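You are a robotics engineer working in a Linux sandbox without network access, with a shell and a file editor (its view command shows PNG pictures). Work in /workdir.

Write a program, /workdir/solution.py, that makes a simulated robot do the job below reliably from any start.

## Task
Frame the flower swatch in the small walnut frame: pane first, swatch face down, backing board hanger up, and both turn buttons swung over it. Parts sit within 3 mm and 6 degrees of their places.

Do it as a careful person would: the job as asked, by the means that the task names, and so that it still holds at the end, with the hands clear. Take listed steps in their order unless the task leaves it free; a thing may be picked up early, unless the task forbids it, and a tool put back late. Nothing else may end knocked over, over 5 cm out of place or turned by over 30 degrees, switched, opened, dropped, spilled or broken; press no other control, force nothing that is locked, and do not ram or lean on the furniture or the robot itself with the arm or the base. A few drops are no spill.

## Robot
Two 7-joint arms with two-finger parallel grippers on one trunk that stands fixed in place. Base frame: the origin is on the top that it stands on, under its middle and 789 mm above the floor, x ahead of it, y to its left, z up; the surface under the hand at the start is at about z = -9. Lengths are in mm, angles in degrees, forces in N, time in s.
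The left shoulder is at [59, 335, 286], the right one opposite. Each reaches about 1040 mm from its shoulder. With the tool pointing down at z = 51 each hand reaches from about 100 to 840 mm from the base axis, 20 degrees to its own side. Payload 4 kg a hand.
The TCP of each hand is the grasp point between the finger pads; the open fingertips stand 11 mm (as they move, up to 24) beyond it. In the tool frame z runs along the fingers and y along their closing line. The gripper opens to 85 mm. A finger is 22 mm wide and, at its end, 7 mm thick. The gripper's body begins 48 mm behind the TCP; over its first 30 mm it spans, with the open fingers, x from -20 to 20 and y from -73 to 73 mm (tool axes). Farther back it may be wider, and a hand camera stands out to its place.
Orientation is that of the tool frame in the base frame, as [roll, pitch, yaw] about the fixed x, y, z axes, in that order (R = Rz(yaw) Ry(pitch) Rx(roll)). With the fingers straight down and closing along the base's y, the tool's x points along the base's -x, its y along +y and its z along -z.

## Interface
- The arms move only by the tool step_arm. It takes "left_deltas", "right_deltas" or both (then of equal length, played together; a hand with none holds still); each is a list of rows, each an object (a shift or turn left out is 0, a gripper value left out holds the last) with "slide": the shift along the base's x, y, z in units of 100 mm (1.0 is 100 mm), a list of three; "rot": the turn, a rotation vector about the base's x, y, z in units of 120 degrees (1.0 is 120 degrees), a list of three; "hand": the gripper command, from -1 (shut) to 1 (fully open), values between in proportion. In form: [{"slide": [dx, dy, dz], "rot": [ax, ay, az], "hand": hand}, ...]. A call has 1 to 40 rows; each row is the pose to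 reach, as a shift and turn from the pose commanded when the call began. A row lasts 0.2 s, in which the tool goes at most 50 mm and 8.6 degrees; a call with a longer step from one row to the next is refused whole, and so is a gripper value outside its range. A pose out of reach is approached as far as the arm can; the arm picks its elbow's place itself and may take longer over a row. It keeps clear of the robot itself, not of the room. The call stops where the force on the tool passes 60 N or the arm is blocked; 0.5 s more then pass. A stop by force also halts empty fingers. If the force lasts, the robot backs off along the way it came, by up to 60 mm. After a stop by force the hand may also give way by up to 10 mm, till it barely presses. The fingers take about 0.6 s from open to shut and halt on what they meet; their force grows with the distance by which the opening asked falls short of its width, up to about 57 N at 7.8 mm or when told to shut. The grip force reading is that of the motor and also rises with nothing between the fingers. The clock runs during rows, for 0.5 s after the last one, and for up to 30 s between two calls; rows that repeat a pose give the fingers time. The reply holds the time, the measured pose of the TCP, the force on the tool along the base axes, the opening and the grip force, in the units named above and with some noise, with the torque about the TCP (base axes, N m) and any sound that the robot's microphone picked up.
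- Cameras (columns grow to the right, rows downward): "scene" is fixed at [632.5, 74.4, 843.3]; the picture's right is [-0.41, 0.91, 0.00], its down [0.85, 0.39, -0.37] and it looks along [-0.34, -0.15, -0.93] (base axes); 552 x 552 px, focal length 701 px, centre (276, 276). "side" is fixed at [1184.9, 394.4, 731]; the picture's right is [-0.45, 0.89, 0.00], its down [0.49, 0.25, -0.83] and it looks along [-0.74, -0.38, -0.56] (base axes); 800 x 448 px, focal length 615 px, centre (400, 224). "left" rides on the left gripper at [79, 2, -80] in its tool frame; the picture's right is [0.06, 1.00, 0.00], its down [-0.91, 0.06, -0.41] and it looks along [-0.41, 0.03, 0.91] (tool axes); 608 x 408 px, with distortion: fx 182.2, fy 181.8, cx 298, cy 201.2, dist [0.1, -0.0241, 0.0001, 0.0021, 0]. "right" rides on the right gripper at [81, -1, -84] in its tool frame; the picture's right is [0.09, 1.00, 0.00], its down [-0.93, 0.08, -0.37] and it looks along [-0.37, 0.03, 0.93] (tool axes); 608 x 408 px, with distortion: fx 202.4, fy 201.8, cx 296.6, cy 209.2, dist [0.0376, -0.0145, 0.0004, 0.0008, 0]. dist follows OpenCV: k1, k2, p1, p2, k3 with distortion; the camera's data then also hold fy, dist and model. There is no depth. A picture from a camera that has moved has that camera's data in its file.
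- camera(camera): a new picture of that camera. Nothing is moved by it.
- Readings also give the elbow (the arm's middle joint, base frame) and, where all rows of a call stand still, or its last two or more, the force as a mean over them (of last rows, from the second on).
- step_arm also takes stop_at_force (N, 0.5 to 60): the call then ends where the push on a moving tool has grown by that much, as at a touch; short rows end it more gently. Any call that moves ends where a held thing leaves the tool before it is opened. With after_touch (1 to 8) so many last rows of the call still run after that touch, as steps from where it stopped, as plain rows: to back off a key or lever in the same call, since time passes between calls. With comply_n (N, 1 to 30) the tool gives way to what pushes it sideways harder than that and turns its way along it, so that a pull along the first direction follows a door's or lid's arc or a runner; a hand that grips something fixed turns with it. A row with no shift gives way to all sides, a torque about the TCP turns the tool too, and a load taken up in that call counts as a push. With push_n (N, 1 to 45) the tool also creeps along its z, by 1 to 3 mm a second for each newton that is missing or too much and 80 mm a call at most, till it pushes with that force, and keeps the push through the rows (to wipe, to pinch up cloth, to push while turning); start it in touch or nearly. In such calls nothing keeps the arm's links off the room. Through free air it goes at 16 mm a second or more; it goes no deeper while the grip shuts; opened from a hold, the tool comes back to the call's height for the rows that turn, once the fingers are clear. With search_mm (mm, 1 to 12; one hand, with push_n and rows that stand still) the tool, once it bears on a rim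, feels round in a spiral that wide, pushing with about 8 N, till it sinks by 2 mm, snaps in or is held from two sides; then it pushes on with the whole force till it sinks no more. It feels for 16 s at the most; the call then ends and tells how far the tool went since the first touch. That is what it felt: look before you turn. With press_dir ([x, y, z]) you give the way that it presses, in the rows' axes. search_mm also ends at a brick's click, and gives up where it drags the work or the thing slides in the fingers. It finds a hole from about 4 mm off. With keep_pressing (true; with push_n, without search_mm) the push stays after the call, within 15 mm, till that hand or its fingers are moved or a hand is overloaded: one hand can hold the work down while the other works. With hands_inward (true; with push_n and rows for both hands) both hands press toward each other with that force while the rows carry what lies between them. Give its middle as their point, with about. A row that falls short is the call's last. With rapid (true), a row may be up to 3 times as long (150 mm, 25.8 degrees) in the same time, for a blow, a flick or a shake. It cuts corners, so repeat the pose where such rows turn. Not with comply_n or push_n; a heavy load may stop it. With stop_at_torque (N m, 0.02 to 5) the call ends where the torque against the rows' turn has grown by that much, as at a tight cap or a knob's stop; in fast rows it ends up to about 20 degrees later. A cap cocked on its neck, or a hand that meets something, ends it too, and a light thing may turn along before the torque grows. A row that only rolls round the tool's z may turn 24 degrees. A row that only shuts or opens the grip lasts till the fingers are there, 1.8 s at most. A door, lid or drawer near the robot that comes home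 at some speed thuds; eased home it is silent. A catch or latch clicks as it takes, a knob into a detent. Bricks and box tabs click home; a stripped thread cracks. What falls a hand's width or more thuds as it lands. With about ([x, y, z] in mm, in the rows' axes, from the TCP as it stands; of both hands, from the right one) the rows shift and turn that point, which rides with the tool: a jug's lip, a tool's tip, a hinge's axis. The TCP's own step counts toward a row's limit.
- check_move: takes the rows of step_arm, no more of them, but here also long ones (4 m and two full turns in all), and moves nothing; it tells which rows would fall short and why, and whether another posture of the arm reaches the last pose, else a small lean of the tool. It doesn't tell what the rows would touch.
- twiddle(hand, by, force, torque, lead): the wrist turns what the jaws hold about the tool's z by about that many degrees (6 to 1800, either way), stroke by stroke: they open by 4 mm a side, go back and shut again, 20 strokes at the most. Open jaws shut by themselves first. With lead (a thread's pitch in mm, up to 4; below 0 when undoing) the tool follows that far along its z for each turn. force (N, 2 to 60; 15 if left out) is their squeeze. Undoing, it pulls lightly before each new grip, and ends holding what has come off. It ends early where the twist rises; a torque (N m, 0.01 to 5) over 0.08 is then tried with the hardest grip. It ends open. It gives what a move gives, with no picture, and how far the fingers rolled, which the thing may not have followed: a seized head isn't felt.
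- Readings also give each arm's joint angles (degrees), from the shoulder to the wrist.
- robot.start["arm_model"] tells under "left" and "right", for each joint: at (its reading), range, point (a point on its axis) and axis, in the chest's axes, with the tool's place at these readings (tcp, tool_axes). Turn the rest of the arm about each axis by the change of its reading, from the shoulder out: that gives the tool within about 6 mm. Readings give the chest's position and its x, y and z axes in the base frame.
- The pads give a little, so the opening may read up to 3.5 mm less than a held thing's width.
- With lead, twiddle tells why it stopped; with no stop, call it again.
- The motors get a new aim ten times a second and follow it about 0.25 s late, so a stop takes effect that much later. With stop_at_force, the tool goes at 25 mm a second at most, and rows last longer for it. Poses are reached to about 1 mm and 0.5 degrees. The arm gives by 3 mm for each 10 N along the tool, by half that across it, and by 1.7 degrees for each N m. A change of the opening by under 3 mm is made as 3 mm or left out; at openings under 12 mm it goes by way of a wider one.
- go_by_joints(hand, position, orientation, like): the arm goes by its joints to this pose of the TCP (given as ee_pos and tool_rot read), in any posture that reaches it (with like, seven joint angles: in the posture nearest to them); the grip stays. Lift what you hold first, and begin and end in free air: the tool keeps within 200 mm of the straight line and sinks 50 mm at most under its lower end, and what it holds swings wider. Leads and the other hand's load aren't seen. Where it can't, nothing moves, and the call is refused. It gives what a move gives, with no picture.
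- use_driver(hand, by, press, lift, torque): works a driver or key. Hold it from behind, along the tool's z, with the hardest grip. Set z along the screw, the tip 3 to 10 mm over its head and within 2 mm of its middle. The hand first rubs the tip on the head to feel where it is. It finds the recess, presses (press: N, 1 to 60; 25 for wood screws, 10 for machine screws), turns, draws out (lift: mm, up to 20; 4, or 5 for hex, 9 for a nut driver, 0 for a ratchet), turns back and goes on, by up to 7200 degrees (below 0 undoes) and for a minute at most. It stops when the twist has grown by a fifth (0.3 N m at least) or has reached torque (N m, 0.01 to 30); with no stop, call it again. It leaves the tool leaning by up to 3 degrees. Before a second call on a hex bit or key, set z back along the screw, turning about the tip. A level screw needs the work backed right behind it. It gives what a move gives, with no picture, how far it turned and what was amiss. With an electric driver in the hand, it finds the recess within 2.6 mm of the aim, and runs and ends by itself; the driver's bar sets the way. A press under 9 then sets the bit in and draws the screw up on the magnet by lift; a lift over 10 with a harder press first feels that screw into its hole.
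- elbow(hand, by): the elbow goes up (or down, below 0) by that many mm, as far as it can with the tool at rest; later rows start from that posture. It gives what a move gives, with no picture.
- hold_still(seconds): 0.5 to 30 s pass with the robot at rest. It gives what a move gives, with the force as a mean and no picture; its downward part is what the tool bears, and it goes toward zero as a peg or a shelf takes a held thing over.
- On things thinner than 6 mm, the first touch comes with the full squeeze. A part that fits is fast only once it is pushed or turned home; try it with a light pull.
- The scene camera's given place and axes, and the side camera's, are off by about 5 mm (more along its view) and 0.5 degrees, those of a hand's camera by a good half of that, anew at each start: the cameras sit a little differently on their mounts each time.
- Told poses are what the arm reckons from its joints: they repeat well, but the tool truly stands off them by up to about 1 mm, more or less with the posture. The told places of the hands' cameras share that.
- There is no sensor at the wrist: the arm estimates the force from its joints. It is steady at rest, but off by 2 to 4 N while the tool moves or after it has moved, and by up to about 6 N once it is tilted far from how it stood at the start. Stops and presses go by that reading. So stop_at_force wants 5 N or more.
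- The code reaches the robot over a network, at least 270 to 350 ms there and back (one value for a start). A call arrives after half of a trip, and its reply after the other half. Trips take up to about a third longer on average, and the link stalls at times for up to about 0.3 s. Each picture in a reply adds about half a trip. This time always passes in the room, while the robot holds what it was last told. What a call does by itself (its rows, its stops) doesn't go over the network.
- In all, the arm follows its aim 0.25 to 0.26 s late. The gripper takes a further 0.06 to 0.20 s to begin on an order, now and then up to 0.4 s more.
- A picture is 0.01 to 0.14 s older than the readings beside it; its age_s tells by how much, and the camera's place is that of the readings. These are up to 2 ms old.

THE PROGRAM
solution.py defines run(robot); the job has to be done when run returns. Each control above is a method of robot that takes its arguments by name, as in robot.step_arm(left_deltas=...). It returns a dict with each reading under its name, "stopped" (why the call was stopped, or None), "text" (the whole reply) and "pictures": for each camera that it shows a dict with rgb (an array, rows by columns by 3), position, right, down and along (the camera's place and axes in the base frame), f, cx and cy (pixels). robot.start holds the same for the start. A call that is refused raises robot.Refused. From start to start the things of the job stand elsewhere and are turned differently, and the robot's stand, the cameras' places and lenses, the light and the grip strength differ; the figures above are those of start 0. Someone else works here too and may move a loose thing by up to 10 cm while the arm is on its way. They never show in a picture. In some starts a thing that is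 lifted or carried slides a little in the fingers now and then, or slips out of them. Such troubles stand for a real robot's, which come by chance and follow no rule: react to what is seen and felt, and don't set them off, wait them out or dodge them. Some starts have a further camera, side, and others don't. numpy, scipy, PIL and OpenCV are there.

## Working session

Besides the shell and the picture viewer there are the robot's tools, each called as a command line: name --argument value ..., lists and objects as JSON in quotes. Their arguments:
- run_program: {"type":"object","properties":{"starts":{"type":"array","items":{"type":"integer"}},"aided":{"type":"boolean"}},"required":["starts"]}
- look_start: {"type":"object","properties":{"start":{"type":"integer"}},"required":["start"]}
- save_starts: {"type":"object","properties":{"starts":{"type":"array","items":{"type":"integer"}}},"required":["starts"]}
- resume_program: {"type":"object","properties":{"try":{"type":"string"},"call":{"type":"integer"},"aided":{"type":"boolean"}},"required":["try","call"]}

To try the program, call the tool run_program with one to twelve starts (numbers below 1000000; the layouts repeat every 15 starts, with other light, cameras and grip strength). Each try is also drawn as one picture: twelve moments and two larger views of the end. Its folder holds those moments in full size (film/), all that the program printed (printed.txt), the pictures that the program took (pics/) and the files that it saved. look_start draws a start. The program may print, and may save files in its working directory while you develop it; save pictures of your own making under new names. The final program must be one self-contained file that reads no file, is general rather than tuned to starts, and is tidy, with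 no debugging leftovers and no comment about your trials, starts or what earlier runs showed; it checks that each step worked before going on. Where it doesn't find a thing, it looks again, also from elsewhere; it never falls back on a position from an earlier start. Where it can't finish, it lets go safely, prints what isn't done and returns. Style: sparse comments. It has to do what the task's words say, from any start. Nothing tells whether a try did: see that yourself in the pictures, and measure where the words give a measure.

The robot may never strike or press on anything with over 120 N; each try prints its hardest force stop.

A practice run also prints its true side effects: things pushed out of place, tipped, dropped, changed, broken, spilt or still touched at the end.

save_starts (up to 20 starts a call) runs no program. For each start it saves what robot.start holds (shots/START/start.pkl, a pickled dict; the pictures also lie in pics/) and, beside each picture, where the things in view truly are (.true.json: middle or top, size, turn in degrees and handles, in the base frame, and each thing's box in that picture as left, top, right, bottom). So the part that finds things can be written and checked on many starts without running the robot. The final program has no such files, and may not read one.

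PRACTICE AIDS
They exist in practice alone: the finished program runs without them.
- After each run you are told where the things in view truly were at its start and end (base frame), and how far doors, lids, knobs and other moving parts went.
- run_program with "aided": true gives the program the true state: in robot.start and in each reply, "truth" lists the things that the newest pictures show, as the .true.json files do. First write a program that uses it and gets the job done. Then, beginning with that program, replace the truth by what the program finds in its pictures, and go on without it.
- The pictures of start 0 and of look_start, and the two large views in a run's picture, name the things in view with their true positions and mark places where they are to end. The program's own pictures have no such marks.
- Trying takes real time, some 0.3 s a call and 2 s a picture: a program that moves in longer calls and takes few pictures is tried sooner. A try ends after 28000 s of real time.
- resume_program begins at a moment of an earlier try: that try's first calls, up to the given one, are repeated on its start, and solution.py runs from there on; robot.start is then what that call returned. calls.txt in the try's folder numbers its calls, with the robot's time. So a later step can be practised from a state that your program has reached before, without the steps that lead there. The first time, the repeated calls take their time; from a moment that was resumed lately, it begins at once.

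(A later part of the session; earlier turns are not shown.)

```bash
cd /workdir; for s in 31 61; do echo == $s; grep -v -E "^(hover|grip.85|grip.64|grip.14| right|pre|\.\.|x |park|    ribbed)" runs/005_start$s/printed.txt | sed -E 's/ t [0-9.]+ \[[^]]*\]//; s/right \[[^]]*\] //; s/stopped in row.*as much.*//' | uniq | cut -c1-130; done
```

```text
== 31
grip[68.0] err [0.1 0.1 0.1] 0.3 F [-0.6, -0.2, 0.8] open 67.9 0.1 []
#### pane 5 3
    acrylic pane [553.0, -7.0, 11.0] -25.0 0 [10.0, 12.0]
down err [ 0.1 -0.3 -0.4] 0.1 F [-1.7, 1.6, 0.3] open 68.5 0.0 []
grip[60.0, 56.0, 51.0, 51.0] err [ 0.1 -0.1  0.5] 0.1 F [-1.3, 1.1, 1.4] open 56.4 46.1 []
    acrylic pane [554.0, -7.0, 11.0] -29.0 0 [10.0, 12.0]
lift err [-0.1 -0.4 -0.1] 0.1 F [-1.4, 0.9, -1.9] open 56.4 46.4 []
    acrylic pane [553.0, -7.0, 31.0] -29.0 0 [30.0, 32.0]
#### pane 3 3
    acrylic pane [553.0, -7.0, 11.0] -29.0 0 [10.0, 12.0]
down err [0.1 0.  0.1] 0.1 F [-2.6, -0.1, 0.8] open 64.8 0.0 []
grip[60.0, 56.0, 51.0, 51.0] err [0.3 0.  0.6] 0.0 F [-3.0, -0.5, 3.4] open 56.4 42.7 []
    acrylic pane [554.0, -7.0, 11.0] -29.0 0 [10.0, 12.0]
lift err [-0.  -0.4  0.2] 0.1 F [-1.1, -0.3, -0.2] open 56.4 43.1 []
    acrylic pane [553.0, -7.0, 31.0] -29.0 0 [30.0, 32.0]
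#### pane 2 3
    acrylic pane [553.0, -7.0, 11.0] -29.0 0 [10.0, 12.0]
down err [ 0.1 -0.2 -0.4] 0.0 F [-1.7, 1.7, 0.2] open 64.8 0.0 []
grip[60.0, 56.0, 51.0, 51.0] err [ 0.1 -0.2 -0.1] 0.0 F [-1.8, 1.7, 0.3] open 56.1 44.1 []
    acrylic pane [554.0, -7.0, 11.0] -30.0 0 [10.0, 12.0]
lift err [ 0.1 -0.4 -0.2] 0.1 F [-1.1, 1.2, -0.3] open 56.1 43.7 []
    acrylic pane [553.0, -7.0, 31.0] -30.0 0 [30.0, 32.0]
#### pane 1 3
    acrylic pane [553.0, -7.0, 11.0] -30.0 0 [10.0, 12.0]
down err [ 0.3 -0.5 -0.4] 0.0 F [-1.7, -0.1, 0.0] open 64.5 0.1 []
grip[60.0, 56.0, 51.0, 51.0] err [ 0.4 -0.4  0.1] 0.1 F [-1.6, -0.2, 0.1] open 56.1 42.6 []
    acrylic pane [553.0, -7.0, 11.0] -30.0 0 [10.0, 12.0]
lift err [ 0.1 -0.5  0.1] 0.1 F [-0.8, 0.6, 0.8] open 56.1 41.9 []
    acrylic pane [553.0, -7.0, 31.0] -30.0 0 [30.0, 32.0]
#### pane 3 8
    acrylic pane [552.0, -7.0, 11.0] -30.0 0 [10.0, 12.0]
down err [-0.1 -0.1 -0.2] 0.1 F [-0.9, 0.9, 0.1] open 64.5 0.1 []
grip[60.0, 56.0, 46.0, 46.0] err [-0.1 -0.3  0.3] 0.1 F [-1.0, 0.9, 0.3] open 55.5 84.4 []
    acrylic pane [552.0, -7.0, 11.0] -30.0 0 [10.0, 12.0]
lift err [-0.3 -0.4  0.2] 0.1 F [-0.9, 1.1, 1.0] open 55.5 84.0 []
    acrylic pane [552.0, -7.0, 31.0] -30.0 0 [30.0, 32.0]
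#### table 0.3 0 2
    acrylic pane [292.0, -88.0, -4.0] 42.0 0 [-5.0, -3.0]
down err [-0.4 -0.7  0.2] 0.2 F [-2.6, 0.8, 1.4] open 64.5 0.6 []
close err [ 0.5 -0.3  2.9] 0.2 F [-1.2, -1.1, 5.0] open 50.5 0.6 ['stops so far: 1, the hardest at 60 N', 'stopped in row 3 (right
    acrylic pane [292.0, -89.0, -4.0] 42.0 0 [-5.0, -3.0]
lift err [ 0.2 -0.1 -1.7] 0.2 F [0.3, 1.3, -0.7] open 50.5 0.1 ['stops so far: 1, the hardest at 60 N']
    acrylic pane [292.0, -89.0, -4.0] 42.0 0 [-5.0, -3.0]
#### table 0.3 0 6
    acrylic pane [292.0, -89.0, -4.0] 42.0 0 [-5.0, -3.0]
down err [0.  0.1 0.3] 0.1 F [-1.3, -0.6, 4.6] open 64.5 0.7 ['stops so far: 1, the hardest at 60 N']
close err [0.3 0.7 2.9] 0.3 F [-0.5, 1.4, 14.0] open 48.0 2.9 ['stops so far: 1, the hardest at 60 N']
    acrylic pane [292.0, -88.0, -4.0] 42.0 0 [-5.0, -3.0]
lift err [-0.2  0.2 -1.3] 0.1 F [0.4, 1.8, -0.7] open 47.7 0.2 ['stops so far: 1, the hardest at 60 N']
    acrylic pane [292.0, -89.0, -4.0] 42.0 0 [-5.0, -3.0]
#### table 3 0 3
    acrylic pane [292.0, -89.0, -4.0] 42.0 0 [-5.0, -3.0]
down err [0.2 0.  3. ] 0.1 F [-1.8, -2.4, 13.0] open 64.5 3.9 ['stops so far: 1, the hardest at 60 N']
close err [0.2 0.8 4.9] 0.3 F [-3.3, -0.3, 18.6] open 51.1 5.4 ['stops so far: 1, the hardest at 60 N']
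    acrylic pane [292.0, -88.0, -4.0] 42.0 0 [-5.0, -3.0]
lift err [-0.3 -0.3 -1.3] 0.3 F [-0.1, -0.2, -0.1] open 50.5 0.1 ['stops so far: 1, the hardest at 60 N', 'stopped in row 4 (right
    acrylic pane [291.0, -89.0, -4.0] 42.0 0 [-5.0, -3.0]
#### table 1 25 3
    acrylic pane [291.0, -89.0, -4.0] 42.0 0 [-5.0, -3.0]
down err [ 2.6  2.2 13.1] 8.7 F [-0.5, 0.8, 0.9] open 64.5 0.1 ['right hand out of reach, approached as far as the arm can: row 2 
Traceback (most recent call last):
  File "solution.py", line 142, in run
    try: job(b)
         ~~~^^^
  File "solution.py", line 170, in job
    ws=[w+6,w+2,w-sq,w-sq]; b.follow(h,[g(max(x,w),-press) for x in ws],'close',ws); b.thing(PA)
                            ~~~~~~~~^^^^^^^^^^^^^^^^^^^^^^^^^^^^^^^^^^^^^^^^^^^^^^^
  File "solution.py", line 123, in follow
    rep=s.r.step_arm(**{h+'_deltas':rows},**kw); s.upd(rep)
Refused: row 1 steps farther than a row can; nothing moved
== 61
grip[68.0] err [ 0.4 -0.2 -0.2] 0.2 F [-3.0, -0.3, -2.2] open 68.4 0.0 []
#### pane 5 3
    acrylic pane [553.0, -7.0, 11.0] -25.0 0 [10.0, 12.0]
down err [ 0.2  0.5 -0.5] 0.1 F [-1.9, 0.0, 1.2] open 67.9 0.0 []
grip[60.0, 56.0, 51.0, 51.0] err [ 0.3  0.4 -0.2] 0.1 F [-2.0, -0.3, 1.4] open 54.5 16.3 []
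    acrylic pane [554.0, -7.0, 11.0] -33.0 0 [10.0, 12.0]
lift err [-0.  -0.3  0. ] 0.1 F [0.7, 0.4, -1.2] open 54.5 16.3 []
    acrylic pane [553.0, -7.0, 31.0] -33.0 0 [30.0, 32.0]
#### pane 3 3
    acrylic pane [553.0, -7.0, 11.0] -33.0 0 [10.0, 12.0]
down err [-0.4 -0.2  0.1] 0.1 F [-0.1, -0.5, 0.2] open 64.3 0.1 []
grip[60.0, 56.0, 51.0, 51.0] err [-0.3 -0.1  0.4] 0.1 F [-0.2, -0.2, 0.5] open 54.5 15.7 []
    acrylic pane [553.0, -7.0, 11.0] -33.0 0 [10.0, 12.0]
lift err [-0.3 -0.4  0.2] 0.1 F [-0.3, -0.3, -1.1] open 54.5 15.6 []
    acrylic pane [553.0, -7.0, 31.0] -33.0 0 [30.0, 32.0]
#### pane 2 3
    acrylic pane [553.0, -7.0, 11.0] -33.0 0 [10.0, 12.0]
down err [ 0.1 -0.3  0.1] 0.2 F [-1.4, -1.1, -0.7] open 64.3 0.0 []
grip[60.0, 56.0, 51.0, 51.0] err [ 0.3 -0.3  0.4] 0.1 F [-1.8, -1.3, -0.4] open 54.5 16.1 []
    acrylic pane [553.0, -7.0, 11.0] -34.0 0 [10.0, 12.0]
lift err [ 0.3 -0.1  0.3] 0.1 F [-2.1, -1.9, -1.0] open 54.5 16.1 []
    acrylic pane [553.0, -7.0, 31.0] -34.0 0 [30.0, 32.0]
#### pane 1 3
    acrylic pane [553.0, -7.0, 11.0] -34.0 0 [10.0, 12.0]
down err [-0.4 -0.3  0.4] 0.2 F [-0.5, -1.0, -0.9] open 64.3 0.2 []
grip[60.0, 56.0, 51.0, 51.0] err [-0.3 -0.3  0.5] 0.2 F [-3.1, -1.4, 0.4] open 54.5 16.5 []
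    acrylic pane [553.0, -7.0, 12.0] -34.0 0 [11.0, 13.0]
lift err [-0.4 -0.5  0.5] 0.1 F [0.2, -0.9, 0.5] open 54.5 16.4 []
    acrylic pane [553.0, -7.0, 32.0] -34.0 0 [31.0, 33.0]
#### pane 3 8
    acrylic pane [553.0, -7.0, 11.0] -34.0 0 [10.0, 12.0]
down err [-0.  -0.3 -0.2] 0.2 F [0.3, -0.3, 0.4] open 64.3 0.1 []
grip[60.0, 56.0, 46.0, 46.0] err [-0.1 -0.3  0.4] 0.1 F [0.2, -0.1, 0.6] open 54.0 55.8 []
    acrylic pane [553.0, -7.0, 11.0] -34.0 0 [10.0, 12.0]
lift err [ 0.1 -0.5 -0.1] 0.2 F [-2.2, -1.4, -0.9] open 54.0 55.5 []
    acrylic pane [553.0, -7.0, 31.0] -34.0 0 [30.0, 32.0]
#### table 0.3 0 2
    acrylic pane [292.0, -88.0, -4.0] 40.0 0 [-5.0, -3.0]
down err [-0.2 -0.3  0.8] 0.2 F [0.0, -2.4, 2.8] open 63.6 0.1 []
close err [-0.1  0.3  2.6] 0.2 F [-0.7, -0.7, 4.7] open 50.9 1.0 []
    acrylic pane [292.0, -87.0, -4.0] 40.0 0 [-5.0, -3.0]
lift err [-0.4 -0.2 -0.3] 0.2 F [-0.3, -0.6, -0.7] open 50.9 0.1 []
    acrylic pane [292.0, -87.0, -4.0] 40.0 0 [-5.0, -3.0]
#### table 0.3 0 6
    acrylic pane [292.0, -87.0, -4.0] 40.0 0 [-5.0, -3.0]
down err [ 0.5 -0.1  0.6] 0.2 F [-0.5, -1.0, 0.6] open 64.1 0.1 []
close err [0.2 0.8 3.4] 0.4 F [-0.5, -1.4, 9.6] open 46.3 2.4 []
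    acrylic pane [293.0, -88.0, -5.0] 40.0 0 [-6.0, -4.0]
lift err [-0.4 -0.5  0. ] 0.1 F [-2.0, -3.8, -0.9] open 48.7 0.1 []
    acrylic pane [293.0, -89.0, -4.0] 40.0 0 [-5.0, -3.0]
#### table 3 0 3
    acrylic pane [293.0, -89.0, -4.0] 40.0 0 [-5.0, -3.0]
down err [-0.4  0.2  3. ] 0.1 F [-2.6, -2.0, 8.3] open 64.3 2.2 []
close err [0.7 0.2 5. ] 0.2 F [-2.2, -0.7, 11.7] open 50.9 3.7 []
    acrylic pane [293.0, -89.0, -5.0] 40.0 0 [-6.0, -4.0]
lift err [-0.1 -0.3 -1.7] 0.0 F [-2.5, -1.1, -0.6] open 49.9 0.1 ['stopped in row 3 (right hand): the held thing left the tool; th
    acrylic pane [292.0, -89.0, -4.0] 40.0 0 [-5.0, -3.0]
#### table 1 25 3
    acrylic pane [292.0, -89.0, -4.0] 40.0 0 [-5.0, -3.0]
down err [ 2.3  1.7 12.1] 7.5 F [-0.5, -1.7, -0.2] open 64.1 0.1 ['right hand out of reach, approached as far as the arm can: row 
close err [3.6 1.6 9.4] 7.1 F [-0.8, -0.7, 1.3] open 60.0 0.0 ['right hand out of reach, approached as far as the arm can: row 1 (
    acrylic pane [292.0, -89.0, -4.0] 40.0 0 [-5.0, -3.0]
lift err [  3.7   1.8 -11.4] 7.0 F [-0.7, -0.7, 1.6] open 60.0 0.0 ['right hand out of reach, approached as far as the arm can: ro
    acrylic pane [292.0, -89.0, -4.0] 40.0 0 [-5.0, -3.0]
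#### scoop 40 [(0, 14), (4, 9), (10, 0), (18, 0), (26, 0), (33, 0), (38, 0)]
    flower swatch [456.0, -144.0, 12.0] 146.0 0 [10.0, 13.0]
touch err [0.1 0.7 7.1] 0.2 F [-1.2, -2.1, 1.7] open 14.4 0.0 ["
d1 3.898003866664002 [0.29, 0.11, -0.19]
under err [-0.4 -0.6 -0.1] 0.2 F [-1.4, 1.9, 1.3] open 14.9 0.0 []
    flower swatch [454.0, -147.0, 12.0] 146.0 0 [10.0, 13.0]
scoop err [-0.6 -0.7  0.2] 0.2 F [-3.1, 0.3, -0.7] open 3.1 52.6 []
    flower swatch [448.0, -155.0, 27.0] 146.0 36 [10.0, 44.0]
lift err [-0.6 -0.5  0.2] 0.1 F [-1.2, -0.8, -3.0] open 3.1 52.7 []
    flower swatch [454.0, -146.0, 42.0] 146.0 36 [25.0, 59.0]
in hand [-0.3  2.  47. ] overlap 3.6
#### scoop 35 [(0, 14), (4, 9), (10, 0), (18, 0), (26, 0), (33, 0)]
    flower swatch [447.0, -156.0, 11.0] 146.0 0 [10.0, 13.0]
touch err [0.2 0.1 8. ] 0.1 F [-3.8, -1.9, 0.5] open 13.7 0.1 ["
d1 3.0292771450258407 [-0.18, 0.01, 0.27]
under err [-0.2 -0.8 -0.2] 0.1 F [-2.5, 0.2, -1.5] open 13.9 0.0 []
    flower swatch [446.0, -159.0, 11.0] 146.0 0 [10.0, 13.0]
scoop err [-0.4 -0.9 -0.7] 0.1 F [-2.8, 2.6, -3.1] open 3.1 52.8 []
    flower swatch [443.0, -164.0, 25.0] 147.0 34 [9.0, 42.0]
lift err [-0.7 -0.2 -0.9] 0.1 F [-2.2, 0.5, -1.0] open 3.1 52.2 []
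    flower swatch [448.0, -155.0, 40.0] 147.0 34 [23.0, 57.0]
in hand [ 0.9  1.  45.2] overlap 5.4
#### scoop 30 [(0, 14), (4, 9), (10, 0), (18, 0), (28, 0)]
    flower swatch [444.0, -162.0, 12.0] 147.0 0 [10.0, 13.0]
touch err [-1.3 -0.2  9.1] 1.4 F [-1.3, -0.7, 0.9] open 13.7 0.0 ['right hand out of reach, approached as far as the arm can: row 
d1 1.913442952977384 [-0.11, 0.14, 0.02]
under err [-2.4 -0.7 -0.5] 1.1 F [-0.9, 0.2, -1.4] open 13.9 0.0 []
    flower swatch [442.0, -165.0, 12.0] 147.0 0 [10.0, 13.0]
scoop err [-1.7 -1.7 -0.9] 1.1 F [-1.8, 1.2, -1.6] open 3.1 52.0 []
    flower swatch [441.0, -169.0, 23.0] 148.0 30 [7.0, 38.0]
lift err [-2.8 -2.1 -0.8] 1.2 F [-2.9, 0.6, -1.1] open 3.1 51.3 []
    flower swatch [445.0, -161.0, 38.0] 148.0 30 [22.0, 53.0]
in hand [ 1.1  1.2 45.5] overlap 5.1
#### scoop 35 [(4, 14), (10, 14), (16, 0), (18, 0), (18, 0), (18, 0), (26, 0), (33, 0)]
    flower swatch [442.0, -165.0, 12.0] 148.0 0 [10.0, 13.0]
touch err [0.3 1.2 8. ] 0.2 F [-3.3, -0.2, 1.9] open 13.7 0.1 ["
d1 3.0292771450258407 [-0.05, -0.17, 0.3]
under err [-0.6 -1.  -0.4] 0.2 F [-0.8, -0.2, -1.0] open 13.9 0.0 []
    flower swatch [441.0, -168.0, 12.0] 148.0 1 [9.0, 14.0]
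scoop err [-0.7 -1.   0.4] 0.4 F [-0.6, 0.3, -2.6] open 3.1 52.1 []
    flower swatch [437.0, -174.0, 26.0] 149.0 32 [10.0, 42.0]
lift err [-0.6 -1.  -0.2] 0.3 F [-1.1, 0.6, -3.1] open 3.1 52.4 []
    flower swatch [442.0, -166.0, 40.0] 149.0 32 [24.0, 56.0]
in hand [ 0.3  1.5 47. ] overlap 3.6
#### scoop 45 [(0, 14), (4, 9), (10, 0), (18, 0), (26, 0), (33, 0), (43, 0)]
    flower swatch [430.0, -183.0, 5.0] 146.0 19 [-5.0, 16.0]
touch err [ 1.6  2.1 18. ] 0.4 F [-3.2, 0.2, 2.0] open 13.9 0.1 ["
d1 -6.990032658537931 [-0.16, -0.14, 0.2]
under err [0.5 0.3 0.6] 0.4 F [-2.6, -0.1, 2.6] open 13.9 0.0 []
    flower swatch [429.0, -185.0, 7.0] 146.0 13 [-1.0, 15.0]
scoop err [ 0.7  0.6 -0.7] 0.4 F [-0.8, -1.6, -2.8] open 0.0 44.8 []
    flower swatch [429.0, -186.0, 5.0] 146.0 18 [-5.0, 15.0]
lift err [ 0.1  0.7 -1.1] 0.5 F [-1.5, 0.7, -2.6] open 0.0 44.4 []
    flower swatch [429.0, -186.0, 5.0] 146.0 18 [-5.0, 15.0]
in hand [  0.9 -13.1  78.8] overlap -28.2
```

```bash
cd /workdir && ls && ls runs dev && cat dev/a_geom.py && cat dev/x_bot.py
```

```text
dev
pics
runs
shots
solution.py
start0
tab.py
dev:
a_geom.py
base0.py
mont.py
util.py
x_bot.py
x_mech.py

runs:
002_start1
003_start16
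004_start31
004_start46
004_start61
005_start31
005_start61
"""Frames the flower swatch: pane, swatch face down, backing board, then both turn buttons."""
import itertools

import cv2
import numpy as np
from scipy import ndimage
from scipy.spatial.transform import Rotation

X, Y, Z = np.eye(3)


# ---------------------------------------------------------------- geometry

def norm(v):
    return np.linalg.norm(v, axis=-1)


def unit(v):
    return v / np.maximum(norm(v), 1e-9)[..., None]


def wrap(angle, period=360):
    return (angle + period / 2) % period - period / 2


def bearing(v):
    return np.degrees(np.arctan2(v[1], v[0]))


def angle_between(a, b):
    return np.degrees(np.arccos(np.clip(unit(a) @ unit(b), -1, 1)))


def shift(v):
    T = np.eye(4)
    T[:3, 3] = v
    return T


def turn(v):
    T = np.eye(4)
    T[:3, :3] = cv2.Rodrigues(np.radians(np.asarray(v, float)))[0]
    return T


def turn_about(point, v):
    return shift(point) @ turn(v) @ shift(-np.asarray(point))


def rotvec(R):
    return Rotation.from_matrix(R[:3, :3]).as_rotvec(degrees=True)


def inv(T):
    return np.linalg.inv(T)


def pos(T):
    return T[:3, 3]


def apply(T, points):
    return np.asarray(points, float) @ T[:3, :3].T + T[:3, 3]


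def flat_pose(centre, yaw):
    return shift(centre) @ turn(Z * yaw)


def yaw_of(T):
    return bearing(T[:3, 0])


def tilt_of(T):
    return angle_between(T[:3, 2], Z)


def gap(a, b):
    """Distance and angle between two poses."""
    return norm(pos(a) - pos(b)), norm(rotvec(a[:3, :3] @ b[:3, :3].T))


DOWN = turn(X * 180)
HALF_TURN = turn(Z * 180)


def tool_pose(point, heading, swing=(0, 0, 0)):
    """A tool that points down with its camera toward heading, then swung aside."""
    return shift(point) @ turn(swing) @ turn(Z * heading) @ DOWN


def split_pose(T):
    swing = unit(np.cross(-Z, T[:3, 2])) * angle_between(-Z, T[:3, 2])
    return pos(T), yaw_of(turn(-swing) @ T), swing

import pickle
def tip(w): return 10.5+(np.sqrt(57.15**2-(w/2-5)**2)-43.1)*13/13.8
class Bot:
    def __init__(s,robot):
        s.r=robot; s.last=dict(robot.start); s.log=[]; s.T={}; s.upd(robot.start)
        s.S={h:np.array(robot.start['arm_model'][h]['point'][1])+robot.start['chest position'] for h in('left','right')}
        s.cmd={h:s.pose(h) for h in('left','right')}
    def upd(s,rep):
        s.last.update(rep)
        for t in rep.get('truth') or []: s.T[t['name']]=t
    def pose(s,h):
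        T=shift(s.last[h+'_ee_pos']); T[:3,:3]=Rotation.from_euler('xyz',s.last[h+'_tool_rot'],degrees=True).as_matrix(); return T
    def line(s,h,a,b,step=35,dturn=7.5):
        p,ha,sa=split_pose(a); q,hb,sb=split_pose(b)
        az=lambda T: bearing(apply(T,[0,0,-309])-s.S[h])
        dh=wrap(hb-az(b))+az(b)-wrap(ha-az(a))-az(a)
        if gap(a,b)[1]<15: dh=wrap(dh)
        n=int(max(1,np.ceil(norm(q-p)/step),np.ceil((abs(dh)+norm(sb-sa))/dturn)))
        return [tool_pose(p+(q-p)*t,ha+dh*t,sa+(sb-sa)*t) for t in np.arange(1,n+1)/n]
    def row(s,a,T): return {'slide':list((pos(T)-pos(a))/100),'rot':list(rotvec(T[:3,:3]@a[:3,:3].T)/120)}
    def follow(s,h,path,tag='',hands=None,**kw):
        if not kw: path=path+path[-1:]; hands=hands and hands+hands[-1:]
        for k in range(0,len(path),20):
            a=s.cmd[h]
            rows=[s.row(a,T) for T in path[k:k+20]]
            if hands:
                for r,w in zip(rows,hands[k:k+20]): r['hand']=w/42.5-1
            rep=s.r.step_arm(**{h+'_deltas':rows},**kw); s.upd(rep)
            s.cmd[h]=path[k:k+20][-1]
            extra=[l for l in rep['text'].split('\n') if not l.startswith(('left_','right_','time_s','chest')) and 'joints allow' not in l]
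            if rep['stopped'] or any('reach' in l for l in extra): s.cmd[h]=s.pose(h); break
        b=s.pose(h)
        print(tag,h,np.round(pos(path[-1]),1),'err',np.round(pos(b)-pos(path[-1]),1),round(gap(b,path[-1])[1],1),'F',s.last[h+'_force'],'open',s.last[h+'_opening'],s.last[h+'_grasp_force'],'t',s.last['time_s'],np.round(s.last[h+'_joint angles']).astype(int),extra)
    def move(s,h,T,tag='',step=35,**kw): s.follow(h,s.line(h,s.cmd[h],T,step),tag,**kw)
    def grip(s,h,*w): s.follow(h,[s.cmd[h]]*len(w),'grip%s'%list(w),list(w))
    def snap(s,c,tag=''):
        rep=s.r.camera(camera=c); s.upd(rep)
        s.log.append(dict(tag=tag,cam=c,pic=rep['pictures'][c],last={k:v for k,v in s.last.items() if k!='pictures'},truth=dict(s.T)))
    def save(s): pickle.dump(s.log,open('log.pkl','wb'))
    def thing(s,n,top=True):
        t=s.T[n]; print('   ',n,t['centre'],t['yaw'],t['tilt'],t['foot_top_z']); return flat_pose([*t['centre'][:2],t['foot_top_z'][1 if top else 0]],t['yaw'])
    def facing(s,h,P):
        return P if abs(wrap(yaw_of(P)-bearing(pos(P)-s.S[h])))<90 else P@HALF_TURN
F,PA,SW,BO='small walnut frame','acrylic pane','flower swatch','backing board'
def run(robot):
    b=Bot(robot)
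    try: job(b)
    finally: b.save()
```

```bash
cd /workdir && cat dev/x_mech.py && cat dev/util.py dev/mont.py && cat runs/005_start31/printed.txt | head -80
```

```text
def pinch_pose(point,d,alpha,w,side):
    a=np.radians(alpha); z=d*np.cos(a)-Z*np.sin(a); n=d*np.sin(a)+Z*np.cos(a)
    T=shift(point+n*w/2-z*tip(w)); T[:3,:3]=np.c_[np.cross(n*side,z),n*side,z]; return T
def job(b):
    b.move('left',tool_pose([400,330,300],-140),'park')
    h='right'
    b.move(h,tool_pose([450,-150,200],90),'x')
    w=b.T[PA]['size'][1]
    b.grip(h,w+14)
    for depth,sq in((5,3),(3,3),(2,3),(1,3),(3,8)):
        print('#### pane',depth,sq)
        for k in range(2):
            P=b.facing(h,b.thing(PA,False)); R=b.thing('ribbed rest')
            c=pos(P)-R[:3,1]*((pos(P)-pos(R))@R[:3,1])
            G=b.facing(h,flat_pose(c+Z*(tip(w)-depth),yaw_of(R)+90))@DOWN
            b.move(h,shift(Z*(25-15*k))@G,'hover')
        b.move(h,G,'down',step=4); b.grip(h,w+6,w+2,w-sq,w-sq); b.thing(PA)
        b.move(h,shift(Z*20)@G,'lift',step=15); b.thing(PA)
        if sq!=8: b.move(h,G,step=6); b.grip(h,w+10)
    tz=b.T[F]['foot_top_z'][0]
    G=tool_pose([290,-90,tz+tip(w)+.5],40); b.move(h,shift(Z*40)@b.cmd[h]); b.move(h,shift(Z*70)@G); b.move(h,G,step=10); b.grip(h,w+10); b.move(h,shift(Z*20)@G)
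    for press,lean,sq in((0.3,0,2),(0.3,0,6),(3,0,3),(1,25,3)):
        print('#### table',press,lean,sq)
        P=b.facing(h,b.thing(PA,False))
        g=lambda ww,up: P@shift(Z*(up+10*np.sin(np.radians(lean))))@DOWN@turn(Y*lean)@shift(-Z*tip(ww))
        b.move(h,g(w+10,8),'hover'); b.move(h,g(w+10,-press),'down',step=3)
        ws=[w+6,w+2,w-sq,w-sq]; b.follow(h,[g(max(x,w),-press) for x in ws],'close',ws); b.thing(PA)
        b.move(h,g(w,20),'lift',step=10); b.thing(PA); b.move(h,g(w,1),step=6); b.grip(h,w+10); b.move(h,g(w,20))
    b.move(h,tool_pose([350,-90,150],0))
    b.grip(h,14)
    for al,w0,sched in ((40,14,[(0,14),(4,9),(10,0),(18,0),(26,0),(33,0),(38,0)]),(35,14,[(0,14),(4,9),(10,0),(18,0),(26,0),(33,0)]),(30,14,[(0,14),(4,9),(10,0),(18,0),(28,0)]),(35,14,[(4,14),(10,14),(16,0),(18,0),(18,0),(18,0),(26,0),(33,0)]),(45,14,[(0,14),(4,9),(10,0),(18,0),(26,0),(33,0),(43,0)])):
        print('#### scoop',al,sched)
        S=b.thing(SW,False); R=b.thing('ribbed rest'); d=S[:3,1]*np.sign(S[:3,1]@(pos(S)-pos(R)))
        edge=pos(S)-d*w/2
        side=1
        if abs(wrap(yaw_of(pinch_pose(edge,d,al,w0,1))-bearing(edge-d*200-b.S[h])))>90: side=-1
        pp=lambda p,ww=w0: pinch_pose(p,d,al,ww,side)
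        b.move(h,pp(edge-d*3+Z*30),'pre'); b.move(h,pp(edge-d*3+Z*5),'pre',step=15)
        b.move(h,pp(edge-d*3-Z*12),'touch',step=1.5,stop_at_force=5)
        d1=pos(pp(edge))[2]-pos(b.pose(h))[2]-1; print('d1',d1,b.last[h+'_moment'])
        b.move(h,pp(edge-d*3-Z*d1)); p=edge+d*(d1/np.tan(np.radians(al))+3)-Z*d1
        b.move(h,pp(p),'under',step=2); b.snap(h,'under'); b.thing(SW)
        path=[];hands=[]
        for th,ww in sched:
            t=np.radians(th); path.append(pp(p+d*w*(1-np.cos(t))+Z*w*np.sin(t),max(ww,2.5))); hands.append(ww)
        b.follow(h,path,'scoop',hands); b.thing(SW)
        b.move(h,shift(Z*15-d*10)@path[-1],'lift',step=15); b.snap(h,'lift'); S2=b.thing(SW)
        c=apply(inv(b.pose(h)),b.T[SW]['centre']); print('in hand',np.round(c,1),'overlap',round(tip(2.5)-c[2]+w/2,1))
        b.move(h,shift(-d*10-Z*12)@path[-1],step=6); b.grip(h,14); b.move(h,pp(p-d*14+Z*3),step=5); b.move(h,pp(p-d*30+Z*3),step=5); b.move(h,pp(p-d*30+Z*30),step=15)
import pickle,cv2,numpy as np
def proj(p,P):
    R=np.array([p['right'],p['down'],p['along']]); c=(np.asarray(P,float)-p['position'])@R.T
    x=c[...,0]/c[...,2]; y=c[...,1]/c[...,2]
    k1,k2,p1,p2,k3=p.get('dist',[0]*5); r=x*x+y*y; g=1+r*(k1+r*(k2+r*k3))
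    return np.stack([p['cx']+p['f']*(x*g+2*p1*x*y+p2*(r+2*x*x)),p['cy']+p.get('fy',p['f'])*(y*g+p1*(r+2*y*y)+2*p2*x*y)],-1)
def rect(p,o,a,b,ra,rb,k):
    u,v=np.meshgrid(np.arange(ra[0],ra[1],1/k),np.arange(rb[0],rb[1],1/k))
    uv=proj(p,np.array(o)+u[...,None]*np.array(a)+v[...,None]*np.array(b)).astype(np.float32)
    im=cv2.remap(np.ascontiguousarray(p['rgb'][...,::-1]),uv[...,0],uv[...,1],cv2.INTER_CUBIC)
    return (255*(im/255.)**0.8).astype(np.uint8)
import sys,pickle,numpy as np,cv2
L=pickle.load(open(sys.argv[1]+'/log.pkl','rb'))
idx=eval(sys.argv[2]); nc=int(sys.argv[3]) if len(sys.argv)>3 else 3
ims=[]
for i in idx:
    im=np.ascontiguousarray(L[i]['pic']['rgb'][...,::-1]); 
    if im.shape[:2]!=(408,608):
        s=min(408/im.shape[0],608/im.shape[1]); t=cv2.resize(im,None,fx=s,fy=s); im=np.zeros((408,608,3),np.uint8); im[:t.shape[0],:t.shape[1]]=t
    cv2.putText(im,f"{i} {L[i]['cam']} {L[i]['tag']}",(5,15),0,.5,(0,255,255),1); ims.append(im)
while len(ims)%nc: ims.append(ims[0]*0)
cv2.imwrite('/tmp/m.png',np.vstack([np.hstack(ims[k:k+nc]) for k in range(0,len(ims),nc)]))
park left [400. 330. 300.] err [-0.5  0.7  0.1] 0.2 F [0.8, 2.3, -1.0] open 85.2 0.1 t 2.1 [-23   7 -26 102   3  72 137] []
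x right [ 450. -150.  200.] err [0.1 0.3 0.1] 0.3 F [-0.6, -0.3, 0.8] open 85.2 0.0 t 5.7 [ -9  32 -51  98  27  64  40] []
grip[68.0] right [ 450. -150.  200.] err [0.1 0.1 0.1] 0.3 F [-0.6, -0.2, 0.8] open 67.9 0.1 t 7.3 [ -9  32 -51  98  27  64  40] []
#### pane 5 3
    acrylic pane [553.0, -7.0, 11.0] -25.0 0 [10.0, 12.0]
    ribbed rest [502.0, -76.0, 2.0] 56.0 0 [-5.0, 10.0]
hover right [549.9  -4.9  49.6] err [ 0.1  0.2 -0.4] 0.3 F [-0.5, 0.6, 0.3] open 67.9 0.1 t 11.7 [ 28  53 -10  74  10  54 -74] []
    acrylic pane [553.0, -7.0, 11.0] -25.0 0 [10.0, 12.0]
    ribbed rest [502.0, -76.0, 2.0] 56.0 0 [-5.0, 10.0]
hover right [549.9  -4.9  34.6] err [-0.  -0.6  0. ] 0.1 F [-0.3, 0.7, -0.9] open 67.9 0.0 t 12.9 [ 28  54 -10  74  10  53 -74] []
down right [549.9  -4.9  24.6] err [ 0.1 -0.3 -0.4] 0.1 F [-1.7, 1.6, 0.3] open 68.5 0.0 t 14.6 [ 29  55  -9  74  10  52 -74] []
grip[60.0, 56.0, 51.0, 51.0] right [549.9  -4.9  24.6] err [ 0.1 -0.1  0.5] 0.1 F [-1.3, 1.1, 1.4] open 56.4 46.1 t 16.8 [ 29  55  -9  74  10  52 -74] []
    acrylic pane [554.0, -7.0, 11.0] -29.0 0 [10.0, 12.0]
lift right [549.9  -4.9  44.6] err [-0.1 -0.4 -0.1] 0.1 F [-1.4, 0.9, -1.9] open 56.4 46.4 t 18.2 [ 28  53 -10  73   9  54 -74] []
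    acrylic pane [553.0, -7.0, 31.0] -29.0 0 [30.0, 32.0]
 right [549.9  -4.9  24.6] err [-0.2  0.2  0.3] 0.1 F [-1.5, 1.3, 2.1] open 56.4 45.9 t 20.0 [ 29  55  -9  74   9  52 -74] []
grip[64.0] right [549.9  -4.9  24.6] err [-0.4  0.1  0.2] 0.1 F [-1.7, 1.4, 1.1] open 64.8 0.2 t 21.5 [ 29  55  -9  74   9  52 -74] []
#### pane 3 3
    acrylic pane [553.0, -7.0, 11.0] -29.0 0 [10.0, 12.0]
    ribbed rest [502.0, -76.0, 2.0] 56.0 0 [-5.0, 10.0]
hover right [549.9  -4.9  51.6] err [-0.5 -0.1  0.4] 0.0 F [-0.2, 2.3, 0.4] open 64.8 0.1 t 22.7 [ 29  53  -9  73   9  55 -74] []
    acrylic pane [553.0, -7.0, 11.0] -29.0 0 [10.0, 12.0]
    ribbed rest [502.0, -76.0, 2.0] 56.0 0 [-5.0, 10.0]
hover right [549.9  -4.9  36.6] err [ 0.2  0.2 -0.2] 0.1 F [0.3, 2.4, -0.1] open 64.8 0.1 t 23.9 [ 28  54 -10  74  10  53 -74] []
down right [549.9  -4.9  26.6] err [0.1 0.  0.1] 0.1 F [-2.6, -0.1, 0.8] open 64.8 0.0 t 25.6 [ 28  55 -10  74  10  52 -74] []
grip[60.0, 56.0, 51.0, 51.0] right [549.9  -4.9  26.6] err [0.3 0.  0.6] 0.0 F [-3.0, -0.5, 3.4] open 56.4 42.7 t 27.9 [ 28  55 -10  74  10  52 -74] []
    acrylic pane [554.0, -7.0, 11.0] -29.0 0 [10.0, 12.0]
lift right [549.9  -4.9  46.6] err [-0.  -0.4  0.2] 0.1 F [-1.1, -0.3, -0.2] open 56.4 43.1 t 29.3 [ 28  53 -10  73  10  54 -74] []
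    acrylic pane [553.0, -7.0, 31.0] -29.0 0 [30.0, 32.0]
 right [549.9  -4.9  26.6] err [ 0.1 -0.4  0.4] 0.0 F [-1.0, 0.4, 1.8] open 56.4 42.5 t 31.1 [ 28  55 -10  74  10  52 -74] []
grip[64.0] right [549.9  -4.9  26.6] err [ 0.1 -0.2 -0.7] 0.0 F [-1.6, -0.3, 0.7] open 64.8 0.1 t 32.7 [ 28  55 -10  74  10  52 -74] []
#### pane 2 3
    acrylic pane [553.0, -7.0, 11.0] -29.0 0 [10.0, 12.0]
    ribbed rest [502.0, -76.0, 2.0] 56.0 0 [-5.0, 10.0]
hover right [549.9  -4.9  52.6] err [-0.2 -0.2  0. ] 0.1 F [-1.8, -0.1, -0.3] open 64.8 0.1 t 33.9 [ 28  53 -10  73  10  55 -74] []
    acrylic pane [553.0, -7.0, 11.0] -29.0 0 [10.0, 12.0]
    ribbed rest [502.0, -76.0, 2.0] 56.0 0 [-5.0, 10.0]
hover right [549.9  -4.9  37.6] err [ 0.2 -0.3  0. ] 0.0 F [-1.4, 0.2, 0.2] open 64.8 0.1 t 35.1 [ 28  54 -10  74  10  53 -74] []
down right [549.9  -4.9  27.6] err [ 0.1 -0.2 -0.4] 0.0 F [-1.7, 1.7, 0.2] open 64.8 0.0 t 36.7 [ 29  55  -9  74  10  52 -74] []
grip[60.0, 56.0, 51.0, 51.0] right [549.9  -4.9  27.6] err [ 0.1 -0.2 -0.1] 0.0 F [-1.8, 1.7, 0.3] open 56.1 44.1 t 39.4 [ 29  55  -9  74  10  52 -74] []
    acrylic pane [554.0, -7.0, 11.0] -30.0 0 [10.0, 12.0]
lift right [549.9  -4.9  47.6] err [ 0.1 -0.4 -0.2] 0.1 F [-1.1, 1.2, -0.3] open 56.1 43.7 t 40.9 [ 28  53 -10  73   9  54 -74] []
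    acrylic pane [553.0, -7.0, 31.0] -30.0 0 [30.0, 32.0]
 right [549.9  -4.9  27.6] err [-0.1 -0.3 -0.2] 0.1 F [-0.5, -0.1, 0.0] open 56.1 44.0 t 42.7 [ 29  55  -9  74  10  52 -74] []
grip[64.0] right [549.9  -4.9  27.6] err [-0.1 -0.3 -0.1] 0.1 F [-0.6, 0.0, 0.1] open 64.5 0.0 t 44.3 [ 29  55  -9  74  10  52 -74] []
#### pane 1 3
    acrylic pane [553.0, -7.0, 11.0] -30.0 0 [10.0, 12.0]
    ribbed rest [502.0, -76.0, 2.0] 56.0 0 [-5.0, 10.0]
hover right [549.9  -4.9  53.6] err [-0.2  0.   0.3] 0.1 F [-0.8, -0.9, 1.2] open 64.5 0.1 t 45.6 [ 29  52  -9  73   9  55 -74] []
    acrylic pane [553.0, -7.0, 11.0] -30.0 0 [10.0, 12.0]
    ribbed rest [502.0, -76.0, 2.0] 56.0 0 [-5.0, 10.0]
hover right [549.9  -4.9  38.6] err [ 0.1 -0.1  0. ] 0.0 F [0.2, -0.1, -0.5] open 64.5 0.0 t 46.8 [ 29  54  -9  74   9  53 -74] []
down right [549.9  -4.9  28.6] err [ 0.3 -0.5 -0.4] 0.0 F [-1.7, -0.1, 0.0] open 64.5 0.1 t 48.4 [ 28  55 -10  74  10  52 -74] []
grip[60.0, 56.0, 51.0, 51.0] right [549.9  -4.9  28.6] err [ 0.4 -0.4  0.1] 0.1 F [-1.6, -0.2, 0.1] open 56.1 42.6 t 50.6 [ 28  55 -10  74  10  52 -74] []
    acrylic pane [553.0, -7.0, 11.0] -30.0 0 [10.0, 12.0]
lift right [549.9  -4.9  48.6] err [ 0.1 -0.5  0.1] 0.1 F [-0.8, 0.6, 0.8] open 56.1 41.9 t 52.0 [ 28  53 -10  73  10  54 -74] []
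    acrylic pane [553.0, -7.0, 31.0] -30.0 0 [30.0, 32.0]
 right [549.9  -4.9  28.6] err [-0.3 -0.4  0.2] 0.1 F [-0.5, 0.6, 0.4] open 56.1 41.9 t 53.9 [ 28  55 -10  74  10  52 -74] []
grip[64.0] right [549.9  -4.9  28.6] err [-0.4 -0.5  0.2] 0.1 F [-0.7, 0.6, -0.2] open 64.5 0.1 t 55.4 [ 28  55 -10  74  10  52 -74] []
#### pane 3 8
    acrylic pane [552.0, -7.0, 11.0] -30.0 0 [10.0, 12.0]
    ribbed rest [502.0, -76.0, 2.0] 56.0 0 [-5.0, 10.0]
hover right [549.6  -5.4  51.6] err [-0.6 -0.3 -0.2] 0.1 F [0.2, 1.1, -0.8] open 64.5 0.1 t 56.6 [ 28  53 -10  74  10  55 -74] []
    acrylic pane [552.0, -7.0, 11.0] -30.0 0 [10.0, 12.0]
    ribbed rest [502.0, -76.0, 2.0] 56.0 0 [-5.0, 10.0]
hover right [549.6  -5.4  36.6] err [-0.2 -0.4 -0.5] 0.0 F [-1.0, 0.3, -0.8] open 64.5 0.1 t 57.8 [ 28  54 -10  74  10  53 -74] []
down right [549.6  -5.4  26.6] err [-0.1 -0.1 -0.2] 0.1 F [-0.9, 0.9, 0.1] open 64.5 0.1 t 59.4 [ 28  55 -10  74  10  52 -74] []
grip[60.0, 56.0, 46.0, 46.0] right [549.6  -5.4  26.6] err [-0.1 -0.3  0.3] 0.1 F [-1.0, 0.9, 0.3] open 55.5 84.4 t 61.6 [ 28  55 -10  74  10  52 -74] []
    acrylic pane [552.0, -7.0, 11.0] -30.0 0 [10.0, 12.0]
lift right [549.6  -5.4  46.6] err [-0.3 -0.4  0.2] 0.1 F [-0.9, 1.1, 1.0] open 55.5 84.0 t 63.0 [ 28  53 -10  74  10  54 -74] []
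    acrylic pane [552.0, -7.0, 31.0] -30.0 0 [30.0, 32.0]
 right [549.6  -5.4  86.6] err [ 0.2 -0.   0.5] 0.1 F [0.0, -0.3, 0.2] open 55.5 84.5 t 64.5 [ 28  50 -10  72   9  59 -73] []
 right [290.  -90.   85.1] err [ 0.2 -0.1  0. ] 0.2 F [-0.6, -0.4, 0.7] open 55.5 84.0 t 67.5 [ 23  29 -30 124  26  33 -33] []
 right [290.  -90.   15.1] err [-0.1 -0.7 -0.3] 0.2 F [-1.2, -0.1, 1.5] open 55.5 84.4 t 69.9 [ 32  38 -19 128  37  20 -42] []
grip[64.0] right [290.  -90.   15.1] err [-0.1 -0.7 -0.4] 0.3 F [-1.3, 0.1, 1.3] open 64.5 0.0 t 71.3 [ 32  38 -19 128  37  20 -42] []
 right [290.  -90.   35.1] err [-0.2  0.   0.4] 0.2 F [-1.1, -0.6, 0.7] open 64.5 0.1 t 72.5 [ 29  35 -23 127  34  24 -40] []
#### table 0.3 0 2
    acrylic pane [292.0, -88.0, -4.0] 42.0 0 [-5.0, -3.0]
hover right [292.  -88.   20.3] err [0.2 0.1 0.1] 0.2 F [-2.1, 0.5, 1.0] open 64.5 0.1 t 73.8 [ 31  38 -21 127  36  22 -40] []
down right [292. -88.  12.] err [-0.4 -0.7  0.2] 0.2 F [-2.6, 0.8, 1.4] open 64.5 0.6 t 75.4 [ 32  39 -19 127  37  20 -41] []
```

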